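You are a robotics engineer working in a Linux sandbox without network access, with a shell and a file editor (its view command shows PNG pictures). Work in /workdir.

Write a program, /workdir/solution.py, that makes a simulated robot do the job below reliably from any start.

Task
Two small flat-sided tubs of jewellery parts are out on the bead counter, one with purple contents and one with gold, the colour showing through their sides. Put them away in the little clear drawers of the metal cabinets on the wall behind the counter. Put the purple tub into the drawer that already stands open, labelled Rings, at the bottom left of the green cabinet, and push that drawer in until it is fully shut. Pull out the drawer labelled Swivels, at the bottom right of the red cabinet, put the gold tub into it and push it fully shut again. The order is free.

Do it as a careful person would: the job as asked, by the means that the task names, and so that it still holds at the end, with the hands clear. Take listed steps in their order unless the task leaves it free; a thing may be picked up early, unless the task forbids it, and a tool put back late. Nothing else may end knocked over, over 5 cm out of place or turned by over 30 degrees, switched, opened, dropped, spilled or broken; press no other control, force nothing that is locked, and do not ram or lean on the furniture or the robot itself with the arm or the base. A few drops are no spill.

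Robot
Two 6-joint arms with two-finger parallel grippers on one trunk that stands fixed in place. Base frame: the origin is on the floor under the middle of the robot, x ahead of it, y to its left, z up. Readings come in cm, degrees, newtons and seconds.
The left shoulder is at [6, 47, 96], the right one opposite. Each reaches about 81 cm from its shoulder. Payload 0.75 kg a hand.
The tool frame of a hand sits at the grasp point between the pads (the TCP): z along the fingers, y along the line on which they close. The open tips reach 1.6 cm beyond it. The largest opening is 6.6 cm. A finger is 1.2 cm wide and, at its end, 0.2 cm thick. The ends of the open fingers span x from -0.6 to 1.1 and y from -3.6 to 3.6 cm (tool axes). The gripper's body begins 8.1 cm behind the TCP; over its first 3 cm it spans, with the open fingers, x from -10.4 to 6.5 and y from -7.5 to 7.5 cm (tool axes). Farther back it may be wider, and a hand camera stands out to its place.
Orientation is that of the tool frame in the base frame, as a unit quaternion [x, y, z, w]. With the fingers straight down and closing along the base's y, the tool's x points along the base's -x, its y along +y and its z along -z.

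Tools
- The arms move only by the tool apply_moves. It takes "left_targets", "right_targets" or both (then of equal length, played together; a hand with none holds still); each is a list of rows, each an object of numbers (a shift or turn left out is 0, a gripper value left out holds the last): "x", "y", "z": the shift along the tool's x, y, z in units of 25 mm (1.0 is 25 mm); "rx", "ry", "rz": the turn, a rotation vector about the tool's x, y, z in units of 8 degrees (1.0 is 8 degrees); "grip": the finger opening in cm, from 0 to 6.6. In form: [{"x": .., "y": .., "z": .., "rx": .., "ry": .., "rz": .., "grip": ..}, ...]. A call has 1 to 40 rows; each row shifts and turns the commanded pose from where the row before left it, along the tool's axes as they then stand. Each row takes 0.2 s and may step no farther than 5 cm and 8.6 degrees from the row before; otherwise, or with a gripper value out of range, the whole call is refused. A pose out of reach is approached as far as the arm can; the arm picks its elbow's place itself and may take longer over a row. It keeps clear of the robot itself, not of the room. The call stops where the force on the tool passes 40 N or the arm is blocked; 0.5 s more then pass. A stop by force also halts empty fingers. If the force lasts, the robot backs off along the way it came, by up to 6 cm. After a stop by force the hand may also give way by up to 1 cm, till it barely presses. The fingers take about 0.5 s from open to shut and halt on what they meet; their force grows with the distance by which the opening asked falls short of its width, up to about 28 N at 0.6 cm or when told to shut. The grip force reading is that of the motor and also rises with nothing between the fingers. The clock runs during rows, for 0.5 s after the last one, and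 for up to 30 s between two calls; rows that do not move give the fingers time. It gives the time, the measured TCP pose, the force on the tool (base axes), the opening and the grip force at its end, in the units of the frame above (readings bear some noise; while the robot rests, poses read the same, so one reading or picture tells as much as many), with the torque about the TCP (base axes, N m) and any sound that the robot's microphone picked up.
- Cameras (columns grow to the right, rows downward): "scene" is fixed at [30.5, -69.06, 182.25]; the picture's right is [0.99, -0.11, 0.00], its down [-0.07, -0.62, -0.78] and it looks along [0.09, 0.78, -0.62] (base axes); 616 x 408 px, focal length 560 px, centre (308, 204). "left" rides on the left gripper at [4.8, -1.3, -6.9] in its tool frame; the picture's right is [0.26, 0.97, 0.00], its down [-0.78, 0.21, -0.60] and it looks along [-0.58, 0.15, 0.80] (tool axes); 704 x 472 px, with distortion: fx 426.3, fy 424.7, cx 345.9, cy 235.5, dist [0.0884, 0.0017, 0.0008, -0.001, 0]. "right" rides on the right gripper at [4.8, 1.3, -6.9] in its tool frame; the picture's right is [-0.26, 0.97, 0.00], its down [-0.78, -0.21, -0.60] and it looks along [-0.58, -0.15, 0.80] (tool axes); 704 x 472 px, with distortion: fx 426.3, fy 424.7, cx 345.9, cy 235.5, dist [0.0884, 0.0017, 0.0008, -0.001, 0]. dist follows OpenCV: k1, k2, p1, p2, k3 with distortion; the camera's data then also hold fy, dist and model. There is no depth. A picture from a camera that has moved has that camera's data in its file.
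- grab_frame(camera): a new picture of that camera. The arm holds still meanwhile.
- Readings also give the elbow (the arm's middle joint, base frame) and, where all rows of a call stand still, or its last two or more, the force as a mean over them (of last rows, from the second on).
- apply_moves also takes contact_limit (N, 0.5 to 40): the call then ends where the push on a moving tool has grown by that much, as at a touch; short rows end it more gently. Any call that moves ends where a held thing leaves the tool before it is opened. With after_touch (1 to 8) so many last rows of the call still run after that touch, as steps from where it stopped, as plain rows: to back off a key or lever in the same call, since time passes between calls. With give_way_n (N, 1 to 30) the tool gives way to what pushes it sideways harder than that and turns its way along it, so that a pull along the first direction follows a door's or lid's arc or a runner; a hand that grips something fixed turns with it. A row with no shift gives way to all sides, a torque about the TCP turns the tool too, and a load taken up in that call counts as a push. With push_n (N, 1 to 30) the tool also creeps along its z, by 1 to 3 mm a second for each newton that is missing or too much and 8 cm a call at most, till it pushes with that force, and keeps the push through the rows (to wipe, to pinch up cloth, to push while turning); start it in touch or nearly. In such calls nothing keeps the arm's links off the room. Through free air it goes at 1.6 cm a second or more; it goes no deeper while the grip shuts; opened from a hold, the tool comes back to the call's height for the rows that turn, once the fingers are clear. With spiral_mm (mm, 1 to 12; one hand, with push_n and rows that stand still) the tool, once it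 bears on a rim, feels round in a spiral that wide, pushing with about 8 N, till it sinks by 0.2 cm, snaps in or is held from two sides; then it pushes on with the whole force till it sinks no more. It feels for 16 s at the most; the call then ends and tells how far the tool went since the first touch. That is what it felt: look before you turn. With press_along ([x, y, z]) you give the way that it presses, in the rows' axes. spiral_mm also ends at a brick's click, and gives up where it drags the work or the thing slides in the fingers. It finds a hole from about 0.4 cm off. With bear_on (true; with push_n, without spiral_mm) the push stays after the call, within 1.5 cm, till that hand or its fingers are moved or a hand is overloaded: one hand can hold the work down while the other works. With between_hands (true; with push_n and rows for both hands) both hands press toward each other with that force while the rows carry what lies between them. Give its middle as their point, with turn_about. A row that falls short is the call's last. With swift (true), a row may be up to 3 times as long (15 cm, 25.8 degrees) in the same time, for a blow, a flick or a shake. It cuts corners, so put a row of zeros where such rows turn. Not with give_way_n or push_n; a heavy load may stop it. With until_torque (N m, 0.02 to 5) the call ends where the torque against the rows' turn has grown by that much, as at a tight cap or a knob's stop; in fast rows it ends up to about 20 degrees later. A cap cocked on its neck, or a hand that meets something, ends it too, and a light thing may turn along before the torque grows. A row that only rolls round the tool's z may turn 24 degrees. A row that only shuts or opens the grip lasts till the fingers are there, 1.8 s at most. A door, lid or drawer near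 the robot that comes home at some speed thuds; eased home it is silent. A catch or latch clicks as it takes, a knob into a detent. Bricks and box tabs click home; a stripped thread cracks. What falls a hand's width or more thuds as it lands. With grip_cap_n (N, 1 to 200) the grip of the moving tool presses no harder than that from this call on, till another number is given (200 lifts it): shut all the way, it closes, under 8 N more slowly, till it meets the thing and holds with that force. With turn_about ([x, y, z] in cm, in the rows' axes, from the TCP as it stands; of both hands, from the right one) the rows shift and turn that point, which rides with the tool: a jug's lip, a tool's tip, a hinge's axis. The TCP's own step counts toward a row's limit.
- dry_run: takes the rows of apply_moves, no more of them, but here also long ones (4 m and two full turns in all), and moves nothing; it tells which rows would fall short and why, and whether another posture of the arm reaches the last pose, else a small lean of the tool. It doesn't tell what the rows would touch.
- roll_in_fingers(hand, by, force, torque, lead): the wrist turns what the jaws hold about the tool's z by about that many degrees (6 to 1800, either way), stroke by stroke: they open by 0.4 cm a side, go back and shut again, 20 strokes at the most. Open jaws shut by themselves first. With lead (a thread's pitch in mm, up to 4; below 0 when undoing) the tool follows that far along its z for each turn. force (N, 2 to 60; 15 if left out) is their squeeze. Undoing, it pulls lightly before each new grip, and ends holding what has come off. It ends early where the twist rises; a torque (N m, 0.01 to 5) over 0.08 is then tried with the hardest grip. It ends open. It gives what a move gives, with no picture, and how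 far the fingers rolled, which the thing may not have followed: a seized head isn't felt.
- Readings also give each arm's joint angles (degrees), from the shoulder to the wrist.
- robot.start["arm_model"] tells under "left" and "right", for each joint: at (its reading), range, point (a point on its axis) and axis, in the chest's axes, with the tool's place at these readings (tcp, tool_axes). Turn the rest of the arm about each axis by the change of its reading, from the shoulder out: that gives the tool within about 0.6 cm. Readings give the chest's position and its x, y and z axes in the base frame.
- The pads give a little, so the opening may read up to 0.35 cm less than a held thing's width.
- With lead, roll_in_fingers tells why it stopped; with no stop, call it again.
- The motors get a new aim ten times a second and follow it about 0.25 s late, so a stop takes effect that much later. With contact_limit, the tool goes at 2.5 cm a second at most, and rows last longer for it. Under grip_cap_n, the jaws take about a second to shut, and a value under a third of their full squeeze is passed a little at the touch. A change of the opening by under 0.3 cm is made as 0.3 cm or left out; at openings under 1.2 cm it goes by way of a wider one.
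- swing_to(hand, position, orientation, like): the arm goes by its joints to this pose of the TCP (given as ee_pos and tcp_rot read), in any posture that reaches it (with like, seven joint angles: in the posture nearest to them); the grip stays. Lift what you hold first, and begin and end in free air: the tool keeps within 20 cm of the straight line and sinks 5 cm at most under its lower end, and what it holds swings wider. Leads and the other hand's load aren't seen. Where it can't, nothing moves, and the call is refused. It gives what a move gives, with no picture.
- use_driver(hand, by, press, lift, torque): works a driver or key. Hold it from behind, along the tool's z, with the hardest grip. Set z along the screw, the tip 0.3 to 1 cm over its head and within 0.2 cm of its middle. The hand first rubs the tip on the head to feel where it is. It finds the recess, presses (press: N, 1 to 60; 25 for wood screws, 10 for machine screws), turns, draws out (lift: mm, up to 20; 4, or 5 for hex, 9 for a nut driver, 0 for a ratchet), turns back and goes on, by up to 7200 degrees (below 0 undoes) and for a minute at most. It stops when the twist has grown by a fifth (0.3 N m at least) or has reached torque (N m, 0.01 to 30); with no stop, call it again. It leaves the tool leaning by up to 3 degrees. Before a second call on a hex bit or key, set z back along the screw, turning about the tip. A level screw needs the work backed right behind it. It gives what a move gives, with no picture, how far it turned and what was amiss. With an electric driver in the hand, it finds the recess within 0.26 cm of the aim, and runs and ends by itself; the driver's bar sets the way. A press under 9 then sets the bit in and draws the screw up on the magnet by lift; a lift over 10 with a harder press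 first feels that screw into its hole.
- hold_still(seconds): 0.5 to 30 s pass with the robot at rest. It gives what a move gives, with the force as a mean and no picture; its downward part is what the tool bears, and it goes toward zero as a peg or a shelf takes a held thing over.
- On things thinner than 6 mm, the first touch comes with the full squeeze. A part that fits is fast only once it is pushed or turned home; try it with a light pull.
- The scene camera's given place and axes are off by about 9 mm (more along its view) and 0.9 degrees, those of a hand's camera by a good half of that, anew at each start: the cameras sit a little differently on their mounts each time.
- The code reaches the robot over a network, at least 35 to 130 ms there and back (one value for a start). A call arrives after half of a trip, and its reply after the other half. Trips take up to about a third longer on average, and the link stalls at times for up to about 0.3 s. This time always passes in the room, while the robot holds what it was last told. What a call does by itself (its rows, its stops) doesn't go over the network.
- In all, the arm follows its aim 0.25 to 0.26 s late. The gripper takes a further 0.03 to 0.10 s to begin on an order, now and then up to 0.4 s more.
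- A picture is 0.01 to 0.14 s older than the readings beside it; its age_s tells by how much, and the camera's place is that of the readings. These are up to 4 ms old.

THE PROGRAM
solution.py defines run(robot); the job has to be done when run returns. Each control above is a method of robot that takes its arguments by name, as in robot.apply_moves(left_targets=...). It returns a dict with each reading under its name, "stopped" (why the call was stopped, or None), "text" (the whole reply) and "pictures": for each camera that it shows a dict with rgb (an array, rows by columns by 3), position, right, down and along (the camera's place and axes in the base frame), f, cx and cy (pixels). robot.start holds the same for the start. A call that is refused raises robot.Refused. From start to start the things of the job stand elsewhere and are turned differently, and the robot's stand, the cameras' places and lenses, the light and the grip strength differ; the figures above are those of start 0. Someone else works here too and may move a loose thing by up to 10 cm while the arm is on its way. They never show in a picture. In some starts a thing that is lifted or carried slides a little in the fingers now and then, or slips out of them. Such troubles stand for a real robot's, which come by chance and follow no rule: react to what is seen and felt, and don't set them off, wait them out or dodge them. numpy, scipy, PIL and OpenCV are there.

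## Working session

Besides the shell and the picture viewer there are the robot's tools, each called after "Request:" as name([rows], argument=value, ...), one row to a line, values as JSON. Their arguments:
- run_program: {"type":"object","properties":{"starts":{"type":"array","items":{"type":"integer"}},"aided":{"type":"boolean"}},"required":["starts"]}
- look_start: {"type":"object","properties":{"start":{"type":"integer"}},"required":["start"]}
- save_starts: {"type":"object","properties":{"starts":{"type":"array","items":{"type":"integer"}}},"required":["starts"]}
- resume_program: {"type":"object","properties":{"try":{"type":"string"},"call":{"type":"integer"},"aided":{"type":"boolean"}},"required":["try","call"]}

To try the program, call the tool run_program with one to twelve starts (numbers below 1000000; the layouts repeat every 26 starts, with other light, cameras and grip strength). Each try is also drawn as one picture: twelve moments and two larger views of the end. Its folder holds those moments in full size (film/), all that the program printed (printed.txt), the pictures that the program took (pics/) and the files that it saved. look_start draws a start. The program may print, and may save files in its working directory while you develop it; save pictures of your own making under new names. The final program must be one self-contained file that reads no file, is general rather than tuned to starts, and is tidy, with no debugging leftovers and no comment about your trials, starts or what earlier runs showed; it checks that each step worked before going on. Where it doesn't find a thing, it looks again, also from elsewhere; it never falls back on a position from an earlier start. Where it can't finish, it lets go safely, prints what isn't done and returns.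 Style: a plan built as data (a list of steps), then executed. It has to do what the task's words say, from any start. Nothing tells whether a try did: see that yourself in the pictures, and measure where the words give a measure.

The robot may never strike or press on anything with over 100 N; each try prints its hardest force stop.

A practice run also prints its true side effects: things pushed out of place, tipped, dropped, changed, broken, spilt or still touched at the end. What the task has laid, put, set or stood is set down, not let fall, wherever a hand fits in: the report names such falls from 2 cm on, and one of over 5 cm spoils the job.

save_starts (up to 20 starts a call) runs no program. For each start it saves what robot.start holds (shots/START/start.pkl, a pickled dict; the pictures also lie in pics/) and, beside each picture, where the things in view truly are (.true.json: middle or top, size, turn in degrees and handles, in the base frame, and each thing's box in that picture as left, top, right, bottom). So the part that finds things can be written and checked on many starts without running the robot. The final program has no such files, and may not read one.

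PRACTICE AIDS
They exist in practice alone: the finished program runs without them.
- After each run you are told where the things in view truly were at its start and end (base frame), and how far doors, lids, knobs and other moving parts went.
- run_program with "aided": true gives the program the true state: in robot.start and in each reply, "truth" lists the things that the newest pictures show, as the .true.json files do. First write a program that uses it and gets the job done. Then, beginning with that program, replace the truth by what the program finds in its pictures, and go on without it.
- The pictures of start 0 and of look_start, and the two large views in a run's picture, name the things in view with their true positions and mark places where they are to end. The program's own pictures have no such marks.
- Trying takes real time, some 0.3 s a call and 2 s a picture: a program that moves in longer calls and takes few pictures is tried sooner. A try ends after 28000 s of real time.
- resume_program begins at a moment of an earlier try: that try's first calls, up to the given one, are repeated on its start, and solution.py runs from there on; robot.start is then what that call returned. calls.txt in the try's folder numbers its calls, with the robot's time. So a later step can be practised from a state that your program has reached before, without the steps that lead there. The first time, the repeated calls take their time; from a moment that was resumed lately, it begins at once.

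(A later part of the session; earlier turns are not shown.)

Request:
run_program(starts=[910001,910003,910005,910006,910008,910010,910013,910014,910017,910018,910020,910021])

```text
start 910001: the program ran to its end; ended at 194 s after 104 calls; force stops 0; side effects: none; picture: runs/068_start910001/film.png
truly, at the start (base frame, cm): rings tub middle [32.5, -21.7, 87.4], turned 173.0 degrees; rings compartment top [59.6, -22.8, 98.8], turned -90.0 degrees; rings drawer middle [61.4, -22.8, 100.4], slid to 11.5 (shut 0.0, open 11.5); swivels drawer middle [72.9, -8.8, 100.4], slid to 0.0 (shut 0.0, open 11.5); swivels tub middle [28.0, -12.3, 87.4], turned -165.0 degrees; spare jar cap middle [38.0, 51.0, 94.1], turned -90.0 degrees; glass gravel jar cap middle [38.0, 63.0, 94.1], turned -90.0 degrees; spare jar middle [38.0, 51.0, 90.2], turned -90.0 degrees; glass gravel jar middle [38.0, 63.0, 90.2], turned -90.0 degrees; sequin bowl middle [41.6, 33.0, 88.8], turned 0.0 degrees; measuring jug middle [51.5, 65.0, 93.2], turned 0.0 degrees; bead jar cap middle [38.0, 75.0, 94.1], turned -90.0 degrees; kettle lid middle [41.1, -53.5, 107.5], turned to -0.0 degrees (shut 0.0, open 82.0); bead jar middle [38.0, 75.0, 90.2], turned -90.0 degrees; leaves tub middle [70.1, 46.2, 106.9], turned -86.0 degrees; suckers tub middle [70.1, -22.8, 126.7], turned -95.0 degrees
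truly, at the end (base frame, cm): rings tub middle [70.9, -22.8, 100.3], turned -93.0 degrees; rings drawer middle [72.9, -22.8, 100.4], slid to -0.0 (shut 0.0, open 11.5); swivels drawer middle [72.9, -8.8, 100.4], slid to -0.0 (shut 0.0, open 11.5); swivels tub middle [70.8, -8.7, 100.3], turned -88.0 degrees; kettle lid middle [41.1, -53.5, 107.5], turned to -0.0 degrees (shut 0.0, open 82.0); spare jar cap middle [38.0, 51.0, 94.1], turned -90.0 degrees; glass gravel jar cap middle [38.0, 63.0, 94.1], turned -90.0 degrees; spare jar middle [38.0, 51.0, 90.2], turned -90.0 degrees; kettle middle [41.0, -56.3, 97.4], turned -90.0 degrees; glass gravel jar middle [38.0, 63.0, 90.2], turned -90.0 degrees; sequin bowl middle [41.6, 33.0, 88.8], turned 0.0 degrees; kettle base middle [41.0, -53.2, 87.1], turned -90.0 degrees; measuring jug middle [51.5, 65.0, 93.2], turned 0.0 degrees; bead jar cap middle [38.0, 75.0, 94.1], turned -90.0 degrees; flowers tub middle [70.1, -47.4, 120.1], turned -90.0 degrees; arrows tub middle [70.1, -47.4, 113.5], turned -87.0 degrees
truly, parts that move: rings drawer slides from 0 (shut) to 115 (open) mm: 115 at the start, -0 to 115 on the way, -0 at the end; swivels drawer slides from 0 (shut) to 115 (open) mm: 0 at the start, 0 to 113.5 on the way, -0 at the end; kettle lid turns from 0 (shut) to 82 (open) degrees: -0 at the start, -0 to -0 on the way, -0 at the end; snow drawer slides from 0 (shut) to 115 (open) mm: -0 at the start, -0 to -0 on the way, -0 at the end; wax drawer slides from 0 (shut) to 115 (open) mm: 0 at the start, 0 to 0 on the way, 0 at the end; crowns drawer slides from 0 (shut) to 115 (open) mm: 0 at the start, 0 to 0 on the way, 0 at the end; suns drawer slides from 0 (shut) to 115 (open) mm: 0 at the start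, 0 to 0 on the way, 0 at the end; labels drawer slides from 0 (shut) to 115 (open) mm: 0 at the start, 0 to 0 on the way, 0 at the end
Both tubs are put away and both drawers are shut.

start 910003: the program ran to its end; ended at 185 s after 101 calls; force stops 0; side effects: none; picture: runs/068_start910003/film.png
truly, at the start (base frame, cm): rings tub middle [40.9, -19.8, 87.4], turned 5.0 degrees; rings compartment top [59.6, -22.8, 98.8], turned -90.0 degrees; rings drawer middle [61.4, -22.8, 100.4], slid to 11.5 (shut 0.0, open 11.5); swivels drawer middle [72.9, -8.8, 100.4], slid to 0.0 (shut 0.0, open 11.5); swivels tub middle [32.5, -9.0, 87.4], turned -113.0 degrees; kettle lid middle [41.1, -53.5, 107.5], turned to -0.0 degrees (shut 0.0, open 82.0); spare jar cap middle [38.0, 51.0, 94.1], turned -90.0 degrees; kettle middle [41.0, -56.3, 97.4], turned -90.0 degrees; spare jar middle [38.0, 51.0, 90.2], turned -90.0 degrees; glass gravel jar cap middle [38.0, 63.0, 94.1], turned -90.0 degrees; kettle switch middle [31.3, -58.7, 89.8], turned to 0.0 degrees (shut 0.0, open 14.0); sequin bowl middle [38.0, 38.8, 88.8], turned 0.0 degrees; kettle base middle [41.0, -53.2, 87.1], turned -90.0 degrees; glass gravel jar middle [38.0, 63.0, 90.2], turned -90.0 degrees; measuring jug middle [51.5, 65.0, 93.2], turned 0.0 degrees; bead jar cap middle [38.0, 75.0, 94.1], turned -90.0 degrees
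truly, at the end (base frame, cm): rings tub middle [70.8, -22.7, 100.3], turned 88.0 degrees; rings drawer middle [72.9, -22.8, 100.4], slid to -0.0 (shut 0.0, open 11.5); swivels drawer middle [72.9, -8.8, 100.4], slid to -0.0 (shut 0.0, open 11.5); swivels tub middle [70.6, -8.8, 100.3], turned -95.0 degrees; kettle lid middle [41.1, -53.5, 107.5], turned to -0.0 degrees (shut 0.0, open 82.0); spare jar cap middle [38.0, 51.0, 94.1], turned -90.0 degrees; spare jar middle [38.0, 51.0, 90.2], turned -90.0 degrees; glass gravel jar cap middle [38.0, 63.0, 94.1], turned -90.0 degrees; kettle middle [41.0, -56.3, 97.4], turned -90.0 degrees; sequin bowl middle [38.0, 38.8, 88.8], turned 0.0 degrees; glass gravel jar middle [38.0, 63.0, 90.2], turned -90.0 degrees; measuring jug middle [51.5, 65.0, 93.2], turned 0.0 degrees; kettle base middle [41.0, -53.2, 87.1], turned -90.0 degrees; bead jar cap middle [38.0, 75.0, 94.1], turned -90.0 degrees; sequin spoon middle [36.0, 24.8, 86.7], turned 0.0 degrees; flowers tub middle [70.1, -47.4, 120.1], turned -90.0 degrees
truly, parts that move: rings drawer slides from 0 (shut) to 115 (open) mm: 115 at the start, -0 to 115 on the way, -0 at the end; swivels drawer slides from 0 (shut) to 115 (open) mm: 0 at the start, 0 to 115 on the way, -0 at the end; kettle lid turns from 0 (shut) to 82 (open) degrees: -0 at the start, -0 to -0 on the way, -0 at the end; kettle switch turns from 0 (shut) to 14 (open) degrees: 0 at the start, 0 to 0 on the way, 0 at the end; snow drawer slides from 0 (shut) to 115 (open) mm: -0 at the start, -0 to -0 on the way, -0 at the end; wax drawer slides from 0 (shut) to 115 (open) mm: 0 at the start, 0 to 0 on the way, 0 at the end; crowns drawer slides from 0 (shut) to 115 (open) mm: 0 at the start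, 0 to 0 on the way, 0 at the end; suns drawer slides from 0 (shut) to 115 (open) mm: 0 at the start, 0 to 0 on the way, 0 at the end
Both tubs are put away and both drawers are shut.

start 910005: the program ran to its end; ended at 240 s after 131 calls; force stops 0; side effects: none; picture: runs/068_start910005/film.png
truly, at the start (base frame, cm): rings tub middle [33.4, 15.2, 87.4], turned -124.0 degrees; rings compartment top [59.6, 12.2, 98.8], turned -90.0 degrees; rings drawer middle [61.4, 12.2, 100.4], slid to 11.5 (shut 0.0, open 11.5); swivels drawer middle [72.9, 26.2, 100.4], slid to 0.0 (shut 0.0, open 11.5); swivels tub middle [40.6, 26.1, 87.4], turned -91.0 degrees; kettle lid middle [41.1, -18.5, 107.5], turned to -0.0 degrees (shut 0.0, open 82.0); kettle switch middle [31.3, -23.7, 89.8], turned to 0.0 degrees (shut 0.0, open 14.0); kettle middle [41.0, -21.3, 97.4], turned -90.0 degrees; portion cup middle [45.5, 35.0, 89.3], turned 0.0 degrees; portion cup middle [45.5, 44.0, 89.3], turned 0.0 degrees; drops tub middle [70.1, 34.4, 120.1], turned -92.0 degrees; bugles tub middle [70.1, 26.2, 120.1], turned -92.0 degrees; kettle base middle [41.0, -18.2, 87.1], turned -90.0 degrees; numbers tub middle [70.1, 26.2, 126.7], turned -87.0 degrees; loops tub middle [70.1, 34.4, 113.5], turned -91.0 degrees; tabs tub middle [70.1, 26.2, 113.5], turned -89.0 degrees
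truly, at the end (base frame, cm): rings tub middle [71.0, 12.2, 100.3], turned -92.0 degrees; rings drawer middle [72.9, 12.2, 100.4], slid to -0.0 (shut 0.0, open 11.5); swivels drawer middle [72.9, 26.2, 100.4], slid to -0.0 (shut 0.0, open 11.5); swivels tub middle [70.8, 26.3, 100.3], turned -88.0 degrees; swivels compartment top [71.1, 26.2, 98.8], turned -90.0 degrees; kettle lid middle [41.1, -18.5, 107.5], turned to -0.0 degrees (shut 0.0, open 82.0); kettle switch middle [31.3, -23.7, 89.8], turned to 0.0 degrees (shut 0.0, open 14.0); kettle middle [41.0, -21.3, 97.4], turned -90.0 degrees; portion cup middle [45.5, 35.0, 89.3], turned 0.0 degrees; tubes tub middle [70.1, 50.8, 120.1], turned -91.0 degrees; staples tub middle [70.1, 50.8, 126.7], turned -93.0 degrees; nibs tub middle [70.1, 42.6, 126.7], turned -88.0 degrees; cords tub middle [70.1, 42.6, 113.5], turned -94.0 degrees; drops tub middle [70.1, 34.4, 120.1], turned -92.0 degrees; hinges tub middle [70.1, 50.8, 133.3], turned -89.0 degrees; knobs tub middle [70.1, 42.6, 133.3], turned -92.0 degrees
truly, parts that move: rings drawer slides from 0 (shut) to 115 (open) mm: 115 at the start, -0 to 115 on the way, -0 at the end; swivels drawer slides from 0 (shut) to 115 (open) mm: 0 at the start, 0 to 113.1 on the way, -0 at the end; kettle lid turns from 0 (shut) to 82 (open) degrees: -0 at the start, -0 to -0 on the way, -0 at the end; kettle switch turns from 0 (shut) to 14 (open) degrees: 0 at the start, 0 to 0 on the way, 0 at the end; snow drawer slides from 0 (shut) to 115 (open) mm: -0 at the start, -0 to -0 on the way, -0 at the end; wax drawer slides from 0 (shut) to 115 (open) mm: 0 at the start, 0 to 0 on the way, 0 at the end; crowns drawer slides from 0 (shut) to 115 (open) mm: 0 at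 the start, 0 to 0 on the way, 0 at the end; suns drawer slides from 0 (shut) to 115 (open) mm: 0 at the start, 0 to 0 on the way, 0 at the end
Both tubs are put away and both drawers are shut.

start 910006: the program ran to its end; ended at 192 s after 105 calls; force stops 0; side effects: none; picture: runs/068_start910006/film.png
truly, at the start (base frame, cm): rings tub middle [34.3, -35.3, 87.4], turned -162.0 degrees; rings compartment top [59.6, -32.8, 98.8], turned -90.0 degrees; rings drawer middle [61.4, -32.8, 100.4], slid to 11.5 (shut 0.0, open 11.5); swivels drawer middle [72.9, -18.8, 100.4], slid to 0.0 (shut 0.0, open 11.5); swivels tub middle [30.1, -19.5, 87.4], turned -180.0 degrees; spare jar cap middle [38.0, 41.0, 94.1], turned -90.0 degrees; glass gravel jar cap middle [38.0, 53.0, 94.1], turned -90.0 degrees; spare jar middle [38.0, 41.0, 90.2], turned -90.0 degrees; glass gravel jar middle [38.0, 53.0, 90.2], turned -90.0 degrees; bead jar cap middle [38.0, 65.0, 94.1], turned -90.0 degrees; measuring jug middle [51.5, 55.0, 93.2], turned 0.0 degrees; bead jar middle [38.0, 65.0, 90.2], turned -90.0 degrees; sequin bowl middle [38.0, 27.1, 88.8], turned 0.0 degrees; kettle lid middle [41.1, -63.5, 107.5], turned to -0.0 degrees (shut 0.0, open 82.0); dice drawer middle [72.9, 44.4, 113.6], slid to -0.0 (shut 0.0, open 11.5); crimps tub middle [70.1, 44.4, 100.3], turned -90.0 degrees
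truly, at the end (base frame, cm): rings tub middle [70.6, -32.7, 100.3], turned -96.0 degrees; rings drawer middle [72.9, -32.8, 100.4], slid to -0.0 (shut 0.0, open 11.5); swivels drawer middle [72.9, -18.8, 100.4], slid to -0.0 (shut 0.0, open 11.5); swivels tub middle [70.7, -18.8, 100.3], turned -97.0 degrees; kettle lid middle [41.1, -63.5, 107.5], turned to -0.0 degrees (shut 0.0, open 82.0); spare jar cap middle [38.0, 41.0, 94.1], turned -90.0 degrees; glass gravel jar cap middle [38.0, 53.0, 94.1], turned -90.0 degrees; spare jar middle [38.0, 41.0, 90.2], turned -90.0 degrees; glass gravel jar middle [38.0, 53.0, 90.2], turned -90.0 degrees; bead jar cap middle [38.0, 65.0, 94.1], turned -90.0 degrees; measuring jug middle [51.5, 55.0, 93.2], turned 0.0 degrees; bead jar middle [38.0, 65.0, 90.2], turned -90.0 degrees; kettle middle [41.0, -66.3, 97.4], turned -90.0 degrees; sequin bowl middle [38.0, 27.1, 88.8], turned 0.0 degrees; boats tub middle [70.1, -49.2, 120.1], turned -92.0 degrees; fish tub middle [70.1, -41.0, 120.1], turned -89.0 degrees
truly, parts that move: rings drawer slides from 0 (shut) to 115 (open) mm: 115 at the start, -0 to 115 on the way, -0 at the end; swivels drawer slides from 0 (shut) to 115 (open) mm: 0 at the start, 0 to 112.5 on the way, -0 at the end; kettle lid turns from 0 (shut) to 82 (open) degrees: -0 at the start, -0 to -0 on the way, -0 at the end; dice drawer slides from 0 (shut) to 115 (open) mm: -0 at the start, -0 to -0 on the way, -0 at the end; snow drawer slides from 0 (shut) to 115 (open) mm: -0 at the start, -0 to -0 on the way, -0 at the end; wax drawer slides from 0 (shut) to 115 (open) mm: 0 at the start, 0 to 0 on the way, 0 at the end; suns drawer slides from 0 (shut) to 115 (open) mm: 0 at the start, 0 to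 0 on the way, 0 at the end; crowns drawer slides from 0 (shut) to 115 (open) mm: 0 at the start, 0 to 0 on the way, 0 at the end
Both tubs are put away and both drawers are shut.

start 910008: the program ran to its end; ended at 213 s after 111 calls; force stops 0; side effects: none; picture: runs/068_start910008/film.png
truly, at the start (base frame, cm): rings tub middle [32.0, 14.2, 87.4], turned 178.0 degrees; rings drawer middle [61.4, 17.2, 100.4], slid to 11.5 (shut 0.0, open 11.5); swivels drawer middle [72.9, 31.2, 100.4], slid to 0.0 (shut 0.0, open 11.5); swivels tub middle [36.8, 24.7, 87.4], turned 34.0 degrees; kettle lid middle [41.1, -13.5, 107.5], turned to -0.0 degrees (shut 0.0, open 82.0); portion cup middle [39.3, 40.0, 89.3], turned 0.0 degrees; kettle switch middle [31.3, -18.7, 89.8], turned to 0.0 degrees (shut 0.0, open 14.0); kettle middle [41.0, -16.3, 97.4], turned -90.0 degrees; portion cup middle [39.3, 49.0, 89.3], turned 0.0 degrees
truly, at the end (base frame, cm): rings tub middle [70.1, 17.0, 100.3], turned 89.0 degrees; rings drawer middle [72.9, 17.2, 100.4], slid to -0.0 (shut 0.0, open 11.5); swivels drawer middle [72.9, 31.2, 100.4], slid to -0.0 (shut 0.0, open 11.5); swivels tub middle [70.9, 31.2, 100.3], turned -90.0 degrees; swivels compartment top [71.1, 31.2, 98.8], turned -90.0 degrees; portion cup middle [39.3, 40.0, 89.3], turned 0.0 degrees; kettle lid middle [41.1, -13.5, 107.5], turned to -0.0 degrees (shut 0.0, open 82.0); nibs tub middle [70.1, 47.6, 126.7], turned -88.0 degrees; kettle switch middle [31.3, -18.7, 89.8], turned to 0.0 degrees (shut 0.0, open 14.0); knobs tub middle [70.1, 47.6, 133.3], turned -92.0 degrees; kettle middle [41.0, -16.3, 97.4], turned -90.0 degrees; wheels tub middle [70.1, 39.4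, 133.3], turned -89.0 degrees; hinges tub middle [70.1, 55.8, 133.3], turned -89.0 degrees; discs drawer middle [72.9, 47.6, 120.2], slid to 0.0 (shut 0.0, open 11.5); nibs drawer middle [72.9, 47.6, 126.8], slid to 0.0 (shut 0.0, open 11.5); cords drawer middle [72.9, 47.6, 113.6], slid to -0.0 (shut 0.0, open 11.5)
truly, parts that move: rings drawer slides from 0 (shut) to 115 (open) mm: 115 at the start, -0 to 115 on the way, -0 at the end; swivels drawer slides from 0 (shut) to 115 (open) mm: 0 at the start, 0 to 114.1 on the way, -0 at the end; kettle lid turns from 0 (shut) to 82 (open) degrees: -0 at the start, -0 to -0 on the way, -0 at the end; kettle switch turns from 0 (shut) to 14 (open) degrees: 0 at the start, 0 to 0 on the way, 0 at the end; snow drawer slides from 0 (shut) to 115 (open) mm: -0 at the start, -0 to -0 on the way, -0 at the end; wax drawer slides from 0 (shut) to 115 (open) mm: 0 at the start, 0 to 0 on the way, 0 at the end; crowns drawer slides from 0 (shut) to 115 (open) mm: 0 at the start, 0 to 0 on the way, 0 at the end; suns drawer slides from 0 (shut) to 115 (open) mm: 0 at the start, 0 to 0 on the way, 0 at the end
Both tubs are put away and both drawers are shut.

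start 910010: the program ran to its end; ended at 295 s after 156 calls; force stops 0; side effects: none; picture: runs/068_start910010/film.png
truly, at the start (base frame, cm): rings tub middle [29.7, -1.1, 87.4], turned -70.0 degrees; rings compartment top [59.6, 2.2, 98.8], turned -90.0 degrees; rings drawer middle [61.4, 2.2, 100.4], slid to 11.5 (shut 0.0, open 11.5); swivels drawer middle [72.9, 16.2, 100.4], slid to 0.0 (shut 0.0, open 11.5); swivels tub middle [26.9, 16.8, 87.4], turned -74.0 degrees; kettle lid middle [41.1, -28.5, 107.5], turned to -0.0 degrees (shut 0.0, open 82.0); kettle middle [41.0, -31.3, 97.4], turned -90.0 degrees; kettle switch middle [31.3, -33.7, 89.8], turned to 0.0 degrees (shut 0.0, open 14.0); sequin bowl middle [38.0, 54.7, 88.8], turned 0.0 degrees; sequin spoon middle [36.0, 40.7, 86.7], turned 0.0 degrees; portion cup middle [36.0, 30.7, 89.3], turned 0.0 degrees; kettle base middle [41.0, -28.2, 87.1], turned -90.0 degrees; spare jar cap middle [38.0, 76.0, 94.1], turned -90.0 degrees; portion cup middle [36.0, 21.7, 89.3], turned 0.0 degrees; spare jar middle [38.0, 76.0, 90.2], turned -90.0 degrees; seals tub middle [70.1, -38.8, 113.5], turned -87.0 degrees
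truly, at the end (base frame, cm): rings tub middle [71.2, 1.7, 100.3], turned -97.0 degrees; rings drawer middle [72.9, 2.2, 100.4], slid to -0.0 (shut 0.0, open 11.5); swivels drawer middle [72.9, 16.2, 100.4], slid to -0.0 (shut 0.0, open 11.5); swivels tub middle [71.0, 16.1, 100.3], turned -92.0 degrees; kettle lid middle [41.1, -28.5, 107.5], turned to -0.0 degrees (shut 0.0, open 82.0); kettle middle [41.0, -31.3, 97.4], turned -90.0 degrees; kettle switch middle [31.3, -33.7, 89.8], turned to 0.0 degrees (shut 0.0, open 14.0); portion cup middle [36.0, 30.7, 89.3], turned 0.0 degrees; kettle base middle [41.0, -28.2, 87.1], turned -90.0 degrees; cords tub middle [70.1, 32.6, 113.5], turned -94.0 degrees; seals tub middle [70.1, -38.8, 113.5], turned -87.0 degrees; portion cup middle [36.0, 21.7, 89.3], turned 0.0 degrees; coins tub middle [70.1, -38.8, 106.9], turned -92.0 degrees; rhinestones tub middle [70.1, 32.6, 106.9], turned -92.0 degrees; discs drawer middle [72.9, 32.6, 120.2], slid to 0.0 (shut 0.0, open 11.5); spangles drawer middle [72.9, 40.8, 107.0], slid to 0.0 (shut 0.0, open 11.5)
truly, parts that move: rings drawer slides from 0 (shut) to 115 (open) mm: 115 at the start, -0 to 115 on the way, -0 at the end; swivels drawer slides from 0 (shut) to 115 (open) mm: 0 at the start, 0 to 114.7 on the way, -0 at the end; kettle lid turns from 0 (shut) to 82 (open) degrees: -0 at the start, -0 to -0 on the way, -0 at the end; kettle switch turns from 0 (shut) to 14 (open) degrees: 0 at the start, 0 to 0 on the way, 0 at the end; snow drawer slides from 0 (shut) to 115 (open) mm: -0 at the start, -0 to -0 on the way, -0 at the end; wax drawer slides from 0 (shut) to 115 (open) mm: 0 at the start, 0 to 0 on the way, 0 at the end; suns drawer slides from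 0 (shut) to 115 (open) mm: 0 at the start, 0 to 0 on the way, 0 at the end; crowns drawer slides from 0 (shut) to 115 (open) mm: 0 at the start, 0 to 0 on the way, 0 at the end
Trying to put the gold tub into the Swivels drawer: the tub slipped out of the fingers.
Trying to put the gold tub into the Swivels drawer: the tub slipped out of the fingers.
Both tubs are put away and both drawers are shut.

start 910013: the program ran to its end; ended at 226 s after 113 calls; force stops 0; side effects: none; picture: runs/068_start910013/film.png
truly, at the start (base frame, cm): rings tub middle [32.8, -4.5, 87.4], turned 135.0 degrees; rings drawer middle [61.4, -2.8, 100.4], slid to 11.5 (shut 0.0, open 11.5); swivels drawer middle [72.9, 11.2, 100.4], slid to 0.0 (shut 0.0, open 11.5); swivels tub middle [40.9, 6.3, 87.4], turned 153.0 degrees; kettle lid middle [41.1, -33.5, 107.5], turned to -0.0 degrees (shut 0.0, open 82.0); kettle middle [41.0, -36.3, 97.4], turned -90.0 degrees; kettle switch middle [31.3, -38.7, 89.8], turned to 0.0 degrees (shut 0.0, open 14.0); sequin bowl middle [45.8, 53.0, 88.8], turned 0.0 degrees; spare jar cap middle [38.0, 71.0, 94.1], turned -90.0 degrees; kettle base middle [41.0, -33.2, 87.1], turned -90.0 degrees; sequin spoon middle [43.8, 39.0, 86.7], turned 0.0 degrees; portion cup middle [43.8, 29.0, 89.3], turned 0.0 degrees; spare jar middle [38.0, 71.0, 90.2], turned -90.0 degrees; seals tub middle [70.1, -43.8, 113.5], turned -87.0 degrees; portion cup middle [43.8, 20.0, 89.3], turned 0.0 degrees; coins tub middle [70.1, -43.8, 106.9], turned -92.0 degrees
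truly, at the end (base frame, cm): rings tub middle [71.2, -2.4, 100.3], turned -82.0 degrees; rings drawer middle [72.9, -2.8, 100.4], slid to -0.0 (shut 0.0, open 11.5); swivels drawer middle [72.9, 11.2, 100.4], slid to -0.0 (shut 0.0, open 11.5); swivels tub middle [69.9, 11.2, 100.3], turned -88.0 degrees; kettle lid middle [41.1, -33.5, 107.5], turned to -0.0 degrees (shut 0.0, open 82.0); kettle middle [41.0, -36.3, 97.4], turned -90.0 degrees; kettle switch middle [31.3, -38.7, 89.8], turned to 0.0 degrees (shut 0.0, open 14.0); sequin bowl middle [45.8, 53.0, 88.8], turned 0.0 degrees; spare jar cap middle [38.0, 71.0, 94.1], turned -90.0 degrees; tacks tub middle [70.1, 44.0, 126.7], turned -92.0 degrees; kettle base middle [41.0, -33.2, 87.1], turned -90.0 degrees; sequin spoon middle [43.8, 39.0, 86.7], turned 0.0 degrees; fins tub middle [70.1, -43.8, 126.7], turned -92.0 degrees; portion cup middle [43.8, 29.0, 89.3], turned 0.0 degrees; seals tub middle [70.1, -43.8, 113.5], turned -87.0 degrees; tubes tub middle [70.1, 35.8, 120.1], turned -91.0 degrees
truly, parts that move: rings drawer slides from 0 (shut) to 115 (open) mm: 115 at the start, -0 to 115 on the way, -0 at the end; swivels drawer slides from 0 (shut) to 115 (open) mm: 0 at the start, 0 to 115 on the way, -0 at the end; kettle lid turns from 0 (shut) to 82 (open) degrees: -0 at the start, -0 to -0 on the way, -0 at the end; kettle switch turns from 0 (shut) to 14 (open) degrees: 0 at the start, 0 to 0 on the way, 0 at the end; snow drawer slides from 0 (shut) to 115 (open) mm: -0 at the start, -0 to -0 on the way, -0 at the end; wax drawer slides from 0 (shut) to 115 (open) mm: 0 at the start, 0 to 0 on the way, 0 at the end; crowns drawer slides from 0 (shut) to 115 (open) mm: 0 at the start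, 0 to 0 on the way, 0 at the end; suns drawer slides from 0 (shut) to 115 (open) mm: 0 at the start, 0 to 0 on the way, 0 at the end
Both tubs are put away and both drawers are shut.

start 910014: the program ran to its end; ended at 208 s after 111 calls; force stops 0; side effects: none; picture: runs/068_start910014/film.png
truly, at the start (base frame, cm): rings tub middle [33.9, -23.5, 87.4], turned 43.0 degrees; rings drawer middle [61.4, -22.8, 100.4], slid to 11.5 (shut 0.0, open 11.5); swivels drawer middle [72.9, -8.8, 100.4], slid to 0.0 (shut 0.0, open 11.5); swivels tub middle [40.1, -15.4, 87.4], turned -83.0 degrees; kettle lid middle [41.1, -53.5, 107.5], turned to -0.0 degrees (shut 0.0, open 82.0); spare jar cap middle [38.0, 51.0, 94.1], turned -90.0 degrees; kettle middle [41.0, -56.3, 97.4], turned -90.0 degrees; glass gravel jar cap middle [38.0, 63.0, 94.1], turned -90.0 degrees; spare jar middle [38.0, 51.0, 90.2], turned -90.0 degrees; kettle switch middle [31.3, -58.7, 89.8], turned to 0.0 degrees (shut 0.0, open 14.0); kettle base middle [41.0, -53.2, 87.1], turned -90.0 degrees; glass gravel jar middle [38.0, 63.0, 90.2], turned -90.0 degrees; measuring jug middle [51.5, 65.0, 93.2], turned 0.0 degrees; bead jar cap middle [38.0, 75.0, 94.1], turned -90.0 degrees; sequin bowl middle [49.6, 33.0, 88.8], turned 0.0 degrees; bead jar middle [38.0, 75.0, 90.2], turned -90.0 degrees
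truly, at the end (base frame, cm): rings tub middle [70.4, -22.8, 100.3], turned 82.0 degrees; rings drawer middle [72.9, -22.8, 100.4], slid to -0.0 (shut 0.0, open 11.5); swivels drawer middle [72.9, -8.8, 100.4], slid to -0.0 (shut 0.0, open 11.5); swivels tub middle [70.8, -8.9, 100.3], turned 88.0 degrees; kettle lid middle [41.1, -53.5, 107.5], turned to -0.0 degrees (shut 0.0, open 82.0); spare jar cap middle [38.0, 51.0, 94.1], turned -90.0 degrees; glass gravel jar cap middle [38.0, 63.0, 94.1], turned -90.0 degrees; spare jar middle [38.0, 51.0, 90.2], turned -90.0 degrees; kettle middle [41.0, -56.3, 97.4], turned -90.0 degrees; glass gravel jar middle [38.0, 63.0, 90.2], turned -90.0 degrees; measuring jug middle [51.5, 65.0, 93.2], turned 0.0 degrees; kettle base middle [41.0, -53.2, 87.1], turned -90.0 degrees; bead jar cap middle [38.0, 75.0, 94.1], turned -90.0 degrees; sequin bowl middle [49.6, 33.0, 88.8], turned 0.0 degrees; boats tub middle [70.1, -39.2, 120.1], turned -92.0 degrees; noses tub middle [70.1, -39.2, 126.7], turned -90.0 degrees
truly, parts that move: rings drawer slides from 0 (shut) to 115 (open) mm: 115 at the start, -0 to 115 on the way, -0 at the end; swivels drawer slides from 0 (shut) to 115 (open) mm: 0 at the start, 0 to 115 on the way, -0 at the end; kettle lid turns from 0 (shut) to 82 (open) degrees: -0 at the start, -0 to -0 on the way, -0 at the end; kettle switch turns from 0 (shut) to 14 (open) degrees: 0 at the start, 0 to 0 on the way, 0 at the end; snow drawer slides from 0 (shut) to 115 (open) mm: -0 at the start, -0 to -0 on the way, -0 at the end; wax drawer slides from 0 (shut) to 115 (open) mm: 0 at the start, 0 to 0 on the way, 0 at the end; crowns drawer slides from 0 (shut) to 115 (open) mm: 0 at the start, 0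 to 0 on the way, 0 at the end; suns drawer slides from 0 (shut) to 115 (open) mm: 0 at the start, 0 to 0 on the way, 0 at the end
Both tubs are put away and both drawers are shut.

start 910017: the program ran to its end; ended at 254 s after 153 calls; force stops 0; side effects: none; picture: runs/068_start910017/film.png
truly, at the start (base frame, cm): rings tub middle [30.3, 0.7, 87.4], turned 64.0 degrees; rings drawer middle [61.4, 7.2, 100.4], slid to 11.5 (shut 0.0, open 11.5); swivels drawer middle [72.9, 21.2, 100.4], slid to 0.0 (shut 0.0, open 11.5); swivels tub middle [29.6, 8.9, 87.4], turned -118.0 degrees; kettle lid middle [41.1, -23.5, 107.5], turned to -0.0 degrees (shut 0.0, open 82.0); kettle switch middle [31.3, -28.7, 89.8], turned to 0.0 degrees (shut 0.0, open 14.0); kettle middle [41.0, -26.3, 97.4], turned -90.0 degrees; portion cup middle [47.1, 39.0, 89.3], turned 0.0 degrees; sequin spoon middle [47.1, 49.0, 86.7], turned 0.0 degrees; portion cup middle [47.1, 30.0, 89.3], turned 0.0 degrees; sequin bowl middle [49.1, 63.0, 88.8], turned 0.0 degrees; kettle base middle [41.0, -23.2, 87.1], turned -90.0 degrees; spare jar cap middle [38.0, 81.0, 94.1], turned -90.0 degrees; cords tub middle [70.1, 37.6, 113.5], turned -94.0 degrees; rhinestones tub middle [70.1, 37.6, 106.9], turned -92.0 degrees; seals tub middle [70.1, -33.8, 113.5], turned -87.0 degrees
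truly, at the end (base frame, cm): rings tub middle [69.9, 7.0, 100.3], turned 90.0 degrees; rings drawer middle [72.9, 7.2, 100.4], slid to -0.0 (shut 0.0, open 11.5); swivels drawer middle [72.9, 21.2, 100.4], slid to -0.0 (shut 0.0, open 11.5); swivels tub middle [70.2, 21.1, 100.3], turned -88.0 degrees; swivels compartment top [71.1, 21.2, 98.8], turned -90.0 degrees; kettle lid middle [41.1, -23.5, 107.5], turned to -0.0 degrees (shut 0.0, open 82.0); kettle switch middle [31.3, -28.7, 89.8], turned to 0.0 degrees (shut 0.0, open 14.0); kettle middle [41.0, -26.3, 97.4], turned -90.0 degrees; portion cup middle [47.1, 39.0, 89.3], turned 0.0 degrees; sequin spoon middle [47.1, 49.0, 86.7], turned 0.0 degrees; portion cup middle [47.1, 30.0, 89.3], turned 0.0 degrees; kettle base middle [41.0, -23.2, 87.1], turned -90.0 degrees; cords tub middle [70.1, 37.6, 113.5], turned -94.0 degrees; rhinestones tub middle [70.1, 37.6, 106.9], turned -92.0 degrees; discs drawer middle [72.9, 37.6, 120.2], slid to 0.0 (shut 0.0, open 11.5); drops tub middle [70.1, 29.4, 120.1], turned -92.0 degrees
truly, parts that move: rings drawer slides from 0 (shut) to 115 (open) mm: 115 at the start, -0 to 115 on the way, -0 at the end; swivels drawer slides from 0 (shut) to 115 (open) mm: 0 at the start, 0 to 115 on the way, -0 at the end; kettle lid turns from 0 (shut) to 82 (open) degrees: -0 at the start, -0 to -0 on the way, -0 at the end; kettle switch turns from 0 (shut) to 14 (open) degrees: 0 at the start, 0 to 0 on the way, 0 at the end; snow drawer slides from 0 (shut) to 115 (open) mm: -0 at the start, -0 to -0 on the way, -0 at the end; wax drawer slides from 0 (shut) to 115 (open) mm: 0 at the start, 0 to 0 on the way, 0 at the end; crowns drawer slides from 0 (shut) to 115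 (open) mm: 0 at the start, 0 to 0 on the way, 0 at the end; suns drawer slides from 0 (shut) to 115 (open) mm: 0 at the start, 0 to 0 on the way, 0 at the end
Trying to put the gold tub into the Swivels drawer: the tub slipped out of the fingers.
Both tubs are put away and both drawers are shut.

start 910018: the program ran to its end; ended at 241 s after 137 calls; force stops 1, the hardest at 40 N; side effects: none; picture: runs/068_start910018/film.png
truly, at the start (base frame, cm): rings tub middle [29.4, -15.7, 87.4], turned 170.0 degrees; rings compartment top [59.6, -12.8, 98.8], turned -90.0 degrees; rings drawer middle [61.4, -12.8, 100.4], slid to 11.5 (shut 0.0, open 11.5); swivels drawer middle [72.9, 1.2, 100.4], slid to 0.0 (shut 0.0, open 11.5); swivels tub middle [34.9, -6.0, 87.4], turned -103.0 degrees; kettle lid middle [41.1, -43.5, 107.5], turned to -0.0 degrees (shut 0.0, open 82.0); kettle middle [41.0, -46.3, 97.4], turned -90.0 degrees; kettle switch middle [31.3, -48.7, 89.8], turned to 0.0 degrees (shut 0.0, open 14.0); spare jar cap middle [38.0, 61.0, 94.1], turned -90.0 degrees; spare jar middle [38.0, 61.0, 90.2], turned -90.0 degrees; kettle base middle [41.0, -43.2, 87.1], turned -90.0 degrees; sequin bowl middle [48.7, 43.0, 88.8], turned 0.0 degrees; glass gravel jar cap middle [38.0, 73.0, 94.1], turned -90.0 degrees; glass gravel jar middle [38.0, 73.0, 90.2], turned -90.0 degrees; sequin spoon middle [46.7, 29.0, 86.7], turned 0.0 degrees; frames tub middle [70.1, -45.6, 113.5], turned -94.0 degrees
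truly, at the end (base frame, cm): rings tub middle [71.1, -12.8, 100.3], turned -90.0 degrees; rings drawer middle [72.9, -12.8, 100.4], slid to -0.0 (shut 0.0, open 11.5); swivels drawer middle [72.9, 1.2, 100.4], slid to -0.0 (shut 0.0, open 11.5); swivels tub middle [71.3, 0.4, 100.3], turned -88.0 degrees; swivels compartment top [71.1, 1.2, 98.8], turned -90.0 degrees; kettle lid middle [41.1, -43.5, 107.5], turned to -0.0 degrees (shut 0.0, open 82.0); kettle middle [41.0, -46.3, 97.4], turned -90.0 degrees; spare jar cap middle [38.0, 61.0, 94.1], turned -90.0 degrees; kettle switch middle [31.3, -48.7, 89.8], turned to 0.0 degrees (shut 0.0, open 14.0); spare jar middle [38.0, 61.0, 90.2], turned -90.0 degrees; kettle base middle [41.0, -43.2, 87.1], turned -90.0 degrees; sequin bowl middle [48.7, 43.0, 88.8], turned 0.0 degrees; glass gravel jar cap middle [38.0, 73.0, 94.1], turned -90.0 degrees; moons tub middle [70.1, 42.2, 120.1], turned -93.0 degrees; berries tub middle [70.1, -45.6, 120.1], turned -87.0 degrees; washers tub middle [70.1, 42.2, 126.7], turned -91.0 degrees
truly, parts that move: rings drawer slides from 0 (shut) to 115 (open) mm: 115 at the start, -0 to 115 on the way, -0 at the end; swivels drawer slides from 0 (shut) to 115 (open) mm: 0 at the start, 0 to 113.3 on the way, -0 at the end; kettle lid turns from 0 (shut) to 82 (open) degrees: -0 at the start, -0 to -0 on the way, -0 at the end; kettle switch turns from 0 (shut) to 14 (open) degrees: 0 at the start, 0 to 0 on the way, 0 at the end; snow drawer slides from 0 (shut) to 115 (open) mm: -0 at the start, -0 to -0 on the way, -0 at the end; wax drawer slides from 0 (shut) to 115 (open) mm: 0 at the start, 0 to 0 on the way, 0 at the end; crowns drawer slides from 0 (shut) to 115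 (open) mm: 0 at the start, 0 to 0 on the way, 0 at the end; suns drawer slides from 0 (shut) to 115 (open) mm: 0 at the start, 0 to 0 on the way, 0 at the end
Trying to put the gold tub into the Swivels drawer: the tub slipped out of the fingers.
Both tubs are put away and both drawers are shut.

start 910020: the program ran to its end; ended at 193 s after 104 calls; force stops 1, the hardest at 40 N; side effects: none; picture: runs/068_start910020/film.png
truly, at the start (base frame, cm): rings tub middle [28.8, 3.2, 87.4], turned 65.0 degrees; rings compartment top [59.6, 2.2, 98.8], turned -90.0 degrees; rings drawer middle [61.4, 2.2, 100.4], slid to 11.5 (shut 0.0, open 11.5); swivels drawer middle [72.9, 16.2, 100.4], slid to 0.0 (shut 0.0, open 11.5); swivels tub middle [35.4, 14.4, 87.4], turned 28.0 degrees; kettle lid middle [41.1, -28.5, 107.5], turned to -0.0 degrees (shut 0.0, open 82.0); portion cup middle [36.0, 37.8, 89.3], turned 0.0 degrees; kettle middle [41.0, -31.3, 97.4], turned -90.0 degrees; kettle switch middle [31.3, -33.7, 89.8], turned to 0.0 degrees (shut 0.0, open 14.0); sequin spoon middle [36.0, 47.8, 86.7], turned 0.0 degrees; sequin bowl middle [38.0, 61.8, 88.8], turned 0.0 degrees; portion cup middle [36.0, 28.8, 89.3], turned 0.0 degrees; kettle base middle [41.0, -28.2, 87.1], turned -90.0 degrees; spare jar cap middle [38.0, 76.0, 94.1], turned -90.0 degrees; spare jar middle [38.0, 76.0, 90.2], turned -90.0 degrees; seals tub middle [70.1, -38.8, 113.5], turned -87.0 degrees
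truly, at the end (base frame, cm): rings tub middle [71.1, 1.8, 100.3], turned 84.0 degrees; rings drawer middle [72.9, 2.2, 100.4], slid to -0.0 (shut 0.0, open 11.5); swivels drawer middle [72.9, 16.2, 100.4], slid to -0.0 (shut 0.0, open 11.5); swivels tub middle [71.2, 16.2, 100.3], turned -91.0 degrees; swivels compartment top [71.1, 16.2, 98.8], turned -90.0 degrees; kettle lid middle [41.1, -28.5, 107.5], turned to -0.0 degrees (shut 0.0, open 82.0); kettle middle [41.0, -31.3, 97.4], turned -90.0 degrees; kettle switch middle [31.3, -33.7, 89.8], turned to 0.0 degrees (shut 0.0, open 14.0); kettle base middle [41.0, -28.2, 87.1], turned -90.0 degrees; portion cup middle [36.0, 28.8, 89.3], turned 0.0 degrees; seals tub middle [70.1, -38.8, 113.5], turned -87.0 degrees; cords tub middle [70.1, 32.6, 113.5], turned -94.0 degrees; chains drawer middle [72.9, 40.8, 113.6], slid to -0.0 (shut 0.0, open 11.5); coins tub middle [70.1, -38.8, 106.9], turned -92.0 degrees; rhinestones tub middle [70.1, 32.6, 106.9], turned -92.0 degrees; discs drawer middle [72.9, 32.6, 120.2], slid to 0.0 (shut 0.0, open 11.5)
truly, parts that move: rings drawer slides from 0 (shut) to 115 (open) mm: 115 at the start, -0 to 115 on the way, -0 at the end; swivels drawer slides from 0 (shut) to 115 (open) mm: 0 at the start, 0 to 115 on the way, -0 at the end; kettle lid turns from 0 (shut) to 82 (open) degrees: -0 at the start, -0 to -0 on the way, -0 at the end; kettle switch turns from 0 (shut) to 14 (open) degrees: 0 at the start, 0 to 0 on the way, 0 at the end; snow drawer slides from 0 (shut) to 115 (open) mm: -0 at the start, -0 to -0 on the way, -0 at the end; wax drawer slides from 0 (shut) to 115 (open) mm: 0 at the start, 0 to 0 on the way, 0 at the end; crowns drawer slides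 from 0 (shut) to 115 (open) mm: 0 at the start, 0 to 0 on the way, 0 at the end; suns drawer slides from 0 (shut) to 115 (open) mm: 0 at the start, 0 to 0 on the way, 0 at the end
Both tubs are put away and both drawers are shut.

start 910021: the program ran to its end; ended at 268 s after 139 calls; force stops 1, the hardest at 40 N; side effects: none; picture: runs/068_start910021/film.png
truly, at the start (base frame, cm): rings tub middle [40.5, -2.1, 87.4], turned 122.0 degrees; rings compartment top [59.6, 2.2, 98.8], turned -90.0 degrees; rings drawer middle [61.4, 2.2, 100.4], slid to 11.5 (shut 0.0, open 11.5); swivels drawer middle [72.9, 16.2, 100.4], slid to 0.0 (shut 0.0, open 11.5); swivels tub middle [34.8, 9.6, 87.4], turned -44.0 degrees; swivels compartment top [71.1, 16.2, 98.8], turned -90.0 degrees; kettle lid middle [41.1, -28.5, 107.5], turned to -0.0 degrees (shut 0.0, open 82.0); kettle middle [41.0, -31.3, 97.4], turned -90.0 degrees; kettle switch middle [31.3, -33.7, 89.8], turned to 0.0 degrees (shut 0.0, open 14.0); portion cup middle [46.9, 34.0, 89.3], turned 0.0 degrees; sequin spoon middle [46.9, 44.0, 86.7], turned 0.0 degrees; sequin bowl middle [48.9, 58.0, 88.8], turned 0.0 degrees; kettle base middle [41.0, -28.2, 87.1], turned -90.0 degrees; spare jar cap middle [38.0, 76.0, 94.1], turned -90.0 degrees; spare jar middle [38.0, 76.0, 90.2], turned -90.0 degrees; lockets tub middle [70.1, 49.0, 113.5], turned -88.0 degrees
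truly, at the end (base frame, cm): rings tub middle [71.1, 1.6, 100.3], turned 83.0 degrees; rings drawer middle [72.9, 2.2, 100.4], slid to -0.0 (shut 0.0, open 11.5); swivels drawer middle [72.9, 16.2, 100.4], slid to -0.0 (shut 0.0, open 11.5); swivels tub middle [71.2, 16.2, 100.3], turned -92.0 degrees; kettle lid middle [41.1, -28.5, 107.5], turned to -0.0 degrees (shut 0.0, open 82.0); kettle middle [41.0, -31.3, 97.4], turned -90.0 degrees; kettle switch middle [31.3, -33.7, 89.8], turned to 0.0 degrees (shut 0.0, open 14.0); portion cup middle [46.9, 34.0, 89.3], turned 0.0 degrees; tubes tub middle [70.1, 40.8, 120.1], turned -91.0 degrees; sequin bowl middle [48.9, 58.0, 88.8], turned 0.0 degrees; lockets tub middle [70.1, 49.0, 113.5], turned -88.0 degrees; sequin spoon middle [46.9, 44.0, 86.7], turned 0.0 degrees; staples tub middle [70.1, 40.8, 126.7], turned -93.0 degrees; chains tub middle [70.1, 40.8, 113.5], turned -92.0 degrees; seals tub middle [70.1, -38.8, 113.5], turned -87.0 degrees; nibs tub middle [70.1, 32.6, 126.7], turned -88.0 degrees
truly, parts that move: rings drawer slides from 0 (shut) to 115 (open) mm: 115 at the start, -0 to 115 on the way, -0 at the end; swivels drawer slides from 0 (shut) to 115 (open) mm: 0 at the start, 0 to 115 on the way, -0 at the end; kettle lid turns from 0 (shut) to 82 (open) degrees: -0 at the start, -0 to -0 on the way, -0 at the end; kettle switch turns from 0 (shut) to 14 (open) degrees: 0 at the start, 0 to 0 on the way, 0 at the end; snow drawer slides from 0 (shut) to 115 (open) mm: -0 at the start, -0 to -0 on the way, -0 at the end; wax drawer slides from 0 (shut) to 115 (open) mm: 0 at the start, 0 to 0 on the way, 0 at the end; crowns drawer slides from 0 (shut) to 115 (open) mm: 0 at the start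, 0 to 0 on the way, 0 at the end; suns drawer slides from 0 (shut) to 115 (open) mm: 0 at the start, 0 to 0 on the way, 0 at the end
Both tubs are put away and both drawers are shut.
```

```bash
cd /workdir && md5sum solution.py dev/solution_run068.py && wc -l solution.py && python3 -m py_compile solution.py && echo compiled && ls runs | grep '^068' && for d in runs/068_*; do echo "== $d"; tail -n 3 $d/printed.txt; done
```

```text
9b62de23858385715a9c37df8e1ee9e9  solution.py
9b62de23858385715a9c37df8e1ee9e9  dev/solution_run068.py
1751 solution.py
compiled
068_start910001
068_start910003
068_start910005
068_start910006
068_start910008
068_start910010
068_start910013
068_start910014
068_start910017
068_start910018
068_start910020
068_start910021
== runs/068_start910001
Both tubs are put away and both drawers are shut.
== runs/068_start910003
Both tubs are put away and both drawers are shut.
== runs/068_start910005
Both tubs are put away and both drawers are shut.
== runs/068_start910006
Both tubs are put away and both drawers are shut.
== runs/068_start910008
Both tubs are put away and both drawers are shut.
== runs/068_start910010
Trying to put the gold tub into the Swivels drawer: the tub slipped out of the fingers.
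Trying to put the gold tub into the Swivels drawer: the tub slipped out of the fingers.
Both tubs are put away and both drawers are shut.
== runs/068_start910013
Both tubs are put away and both drawers are shut.
== runs/068_start910014
Both tubs are put away and both drawers are shut.
== runs/068_start910017
Trying to put the gold tub into the Swivels drawer: the tub slipped out of the fingers.
Both tubs are put away and both drawers are shut.
== runs/068_start910018
Trying to put the gold tub into the Swivels drawer: the tub slipped out of the fingers.
Both tubs are put away and both drawers are shut.
== runs/068_start910020
Both tubs are put away and both drawers are shut.
== runs/068_start910021
Both tubs are put away and both drawers are shut.
```

View /workdir/runs/068_start910018/film.png

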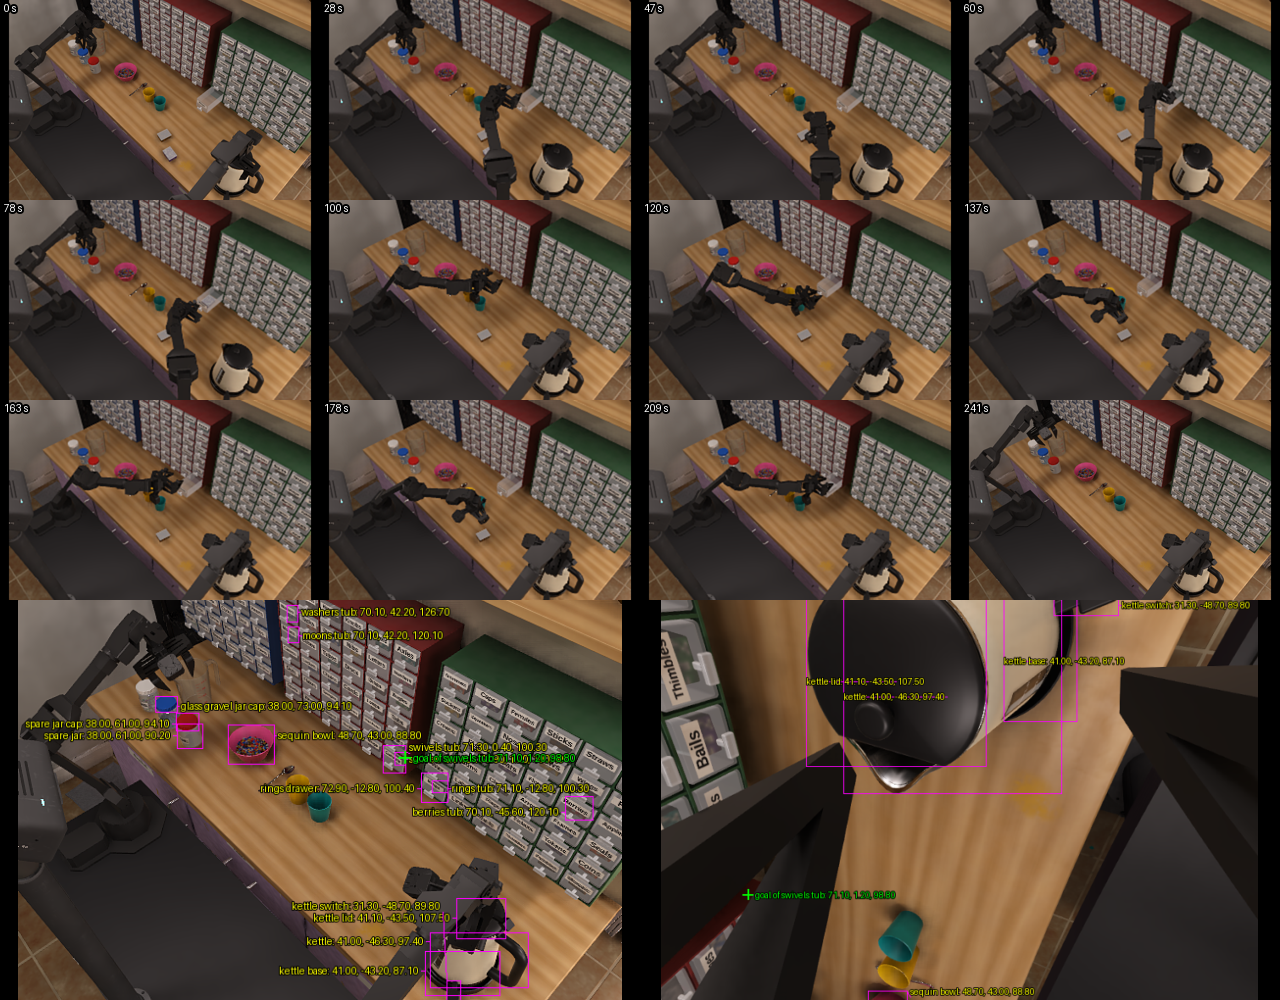

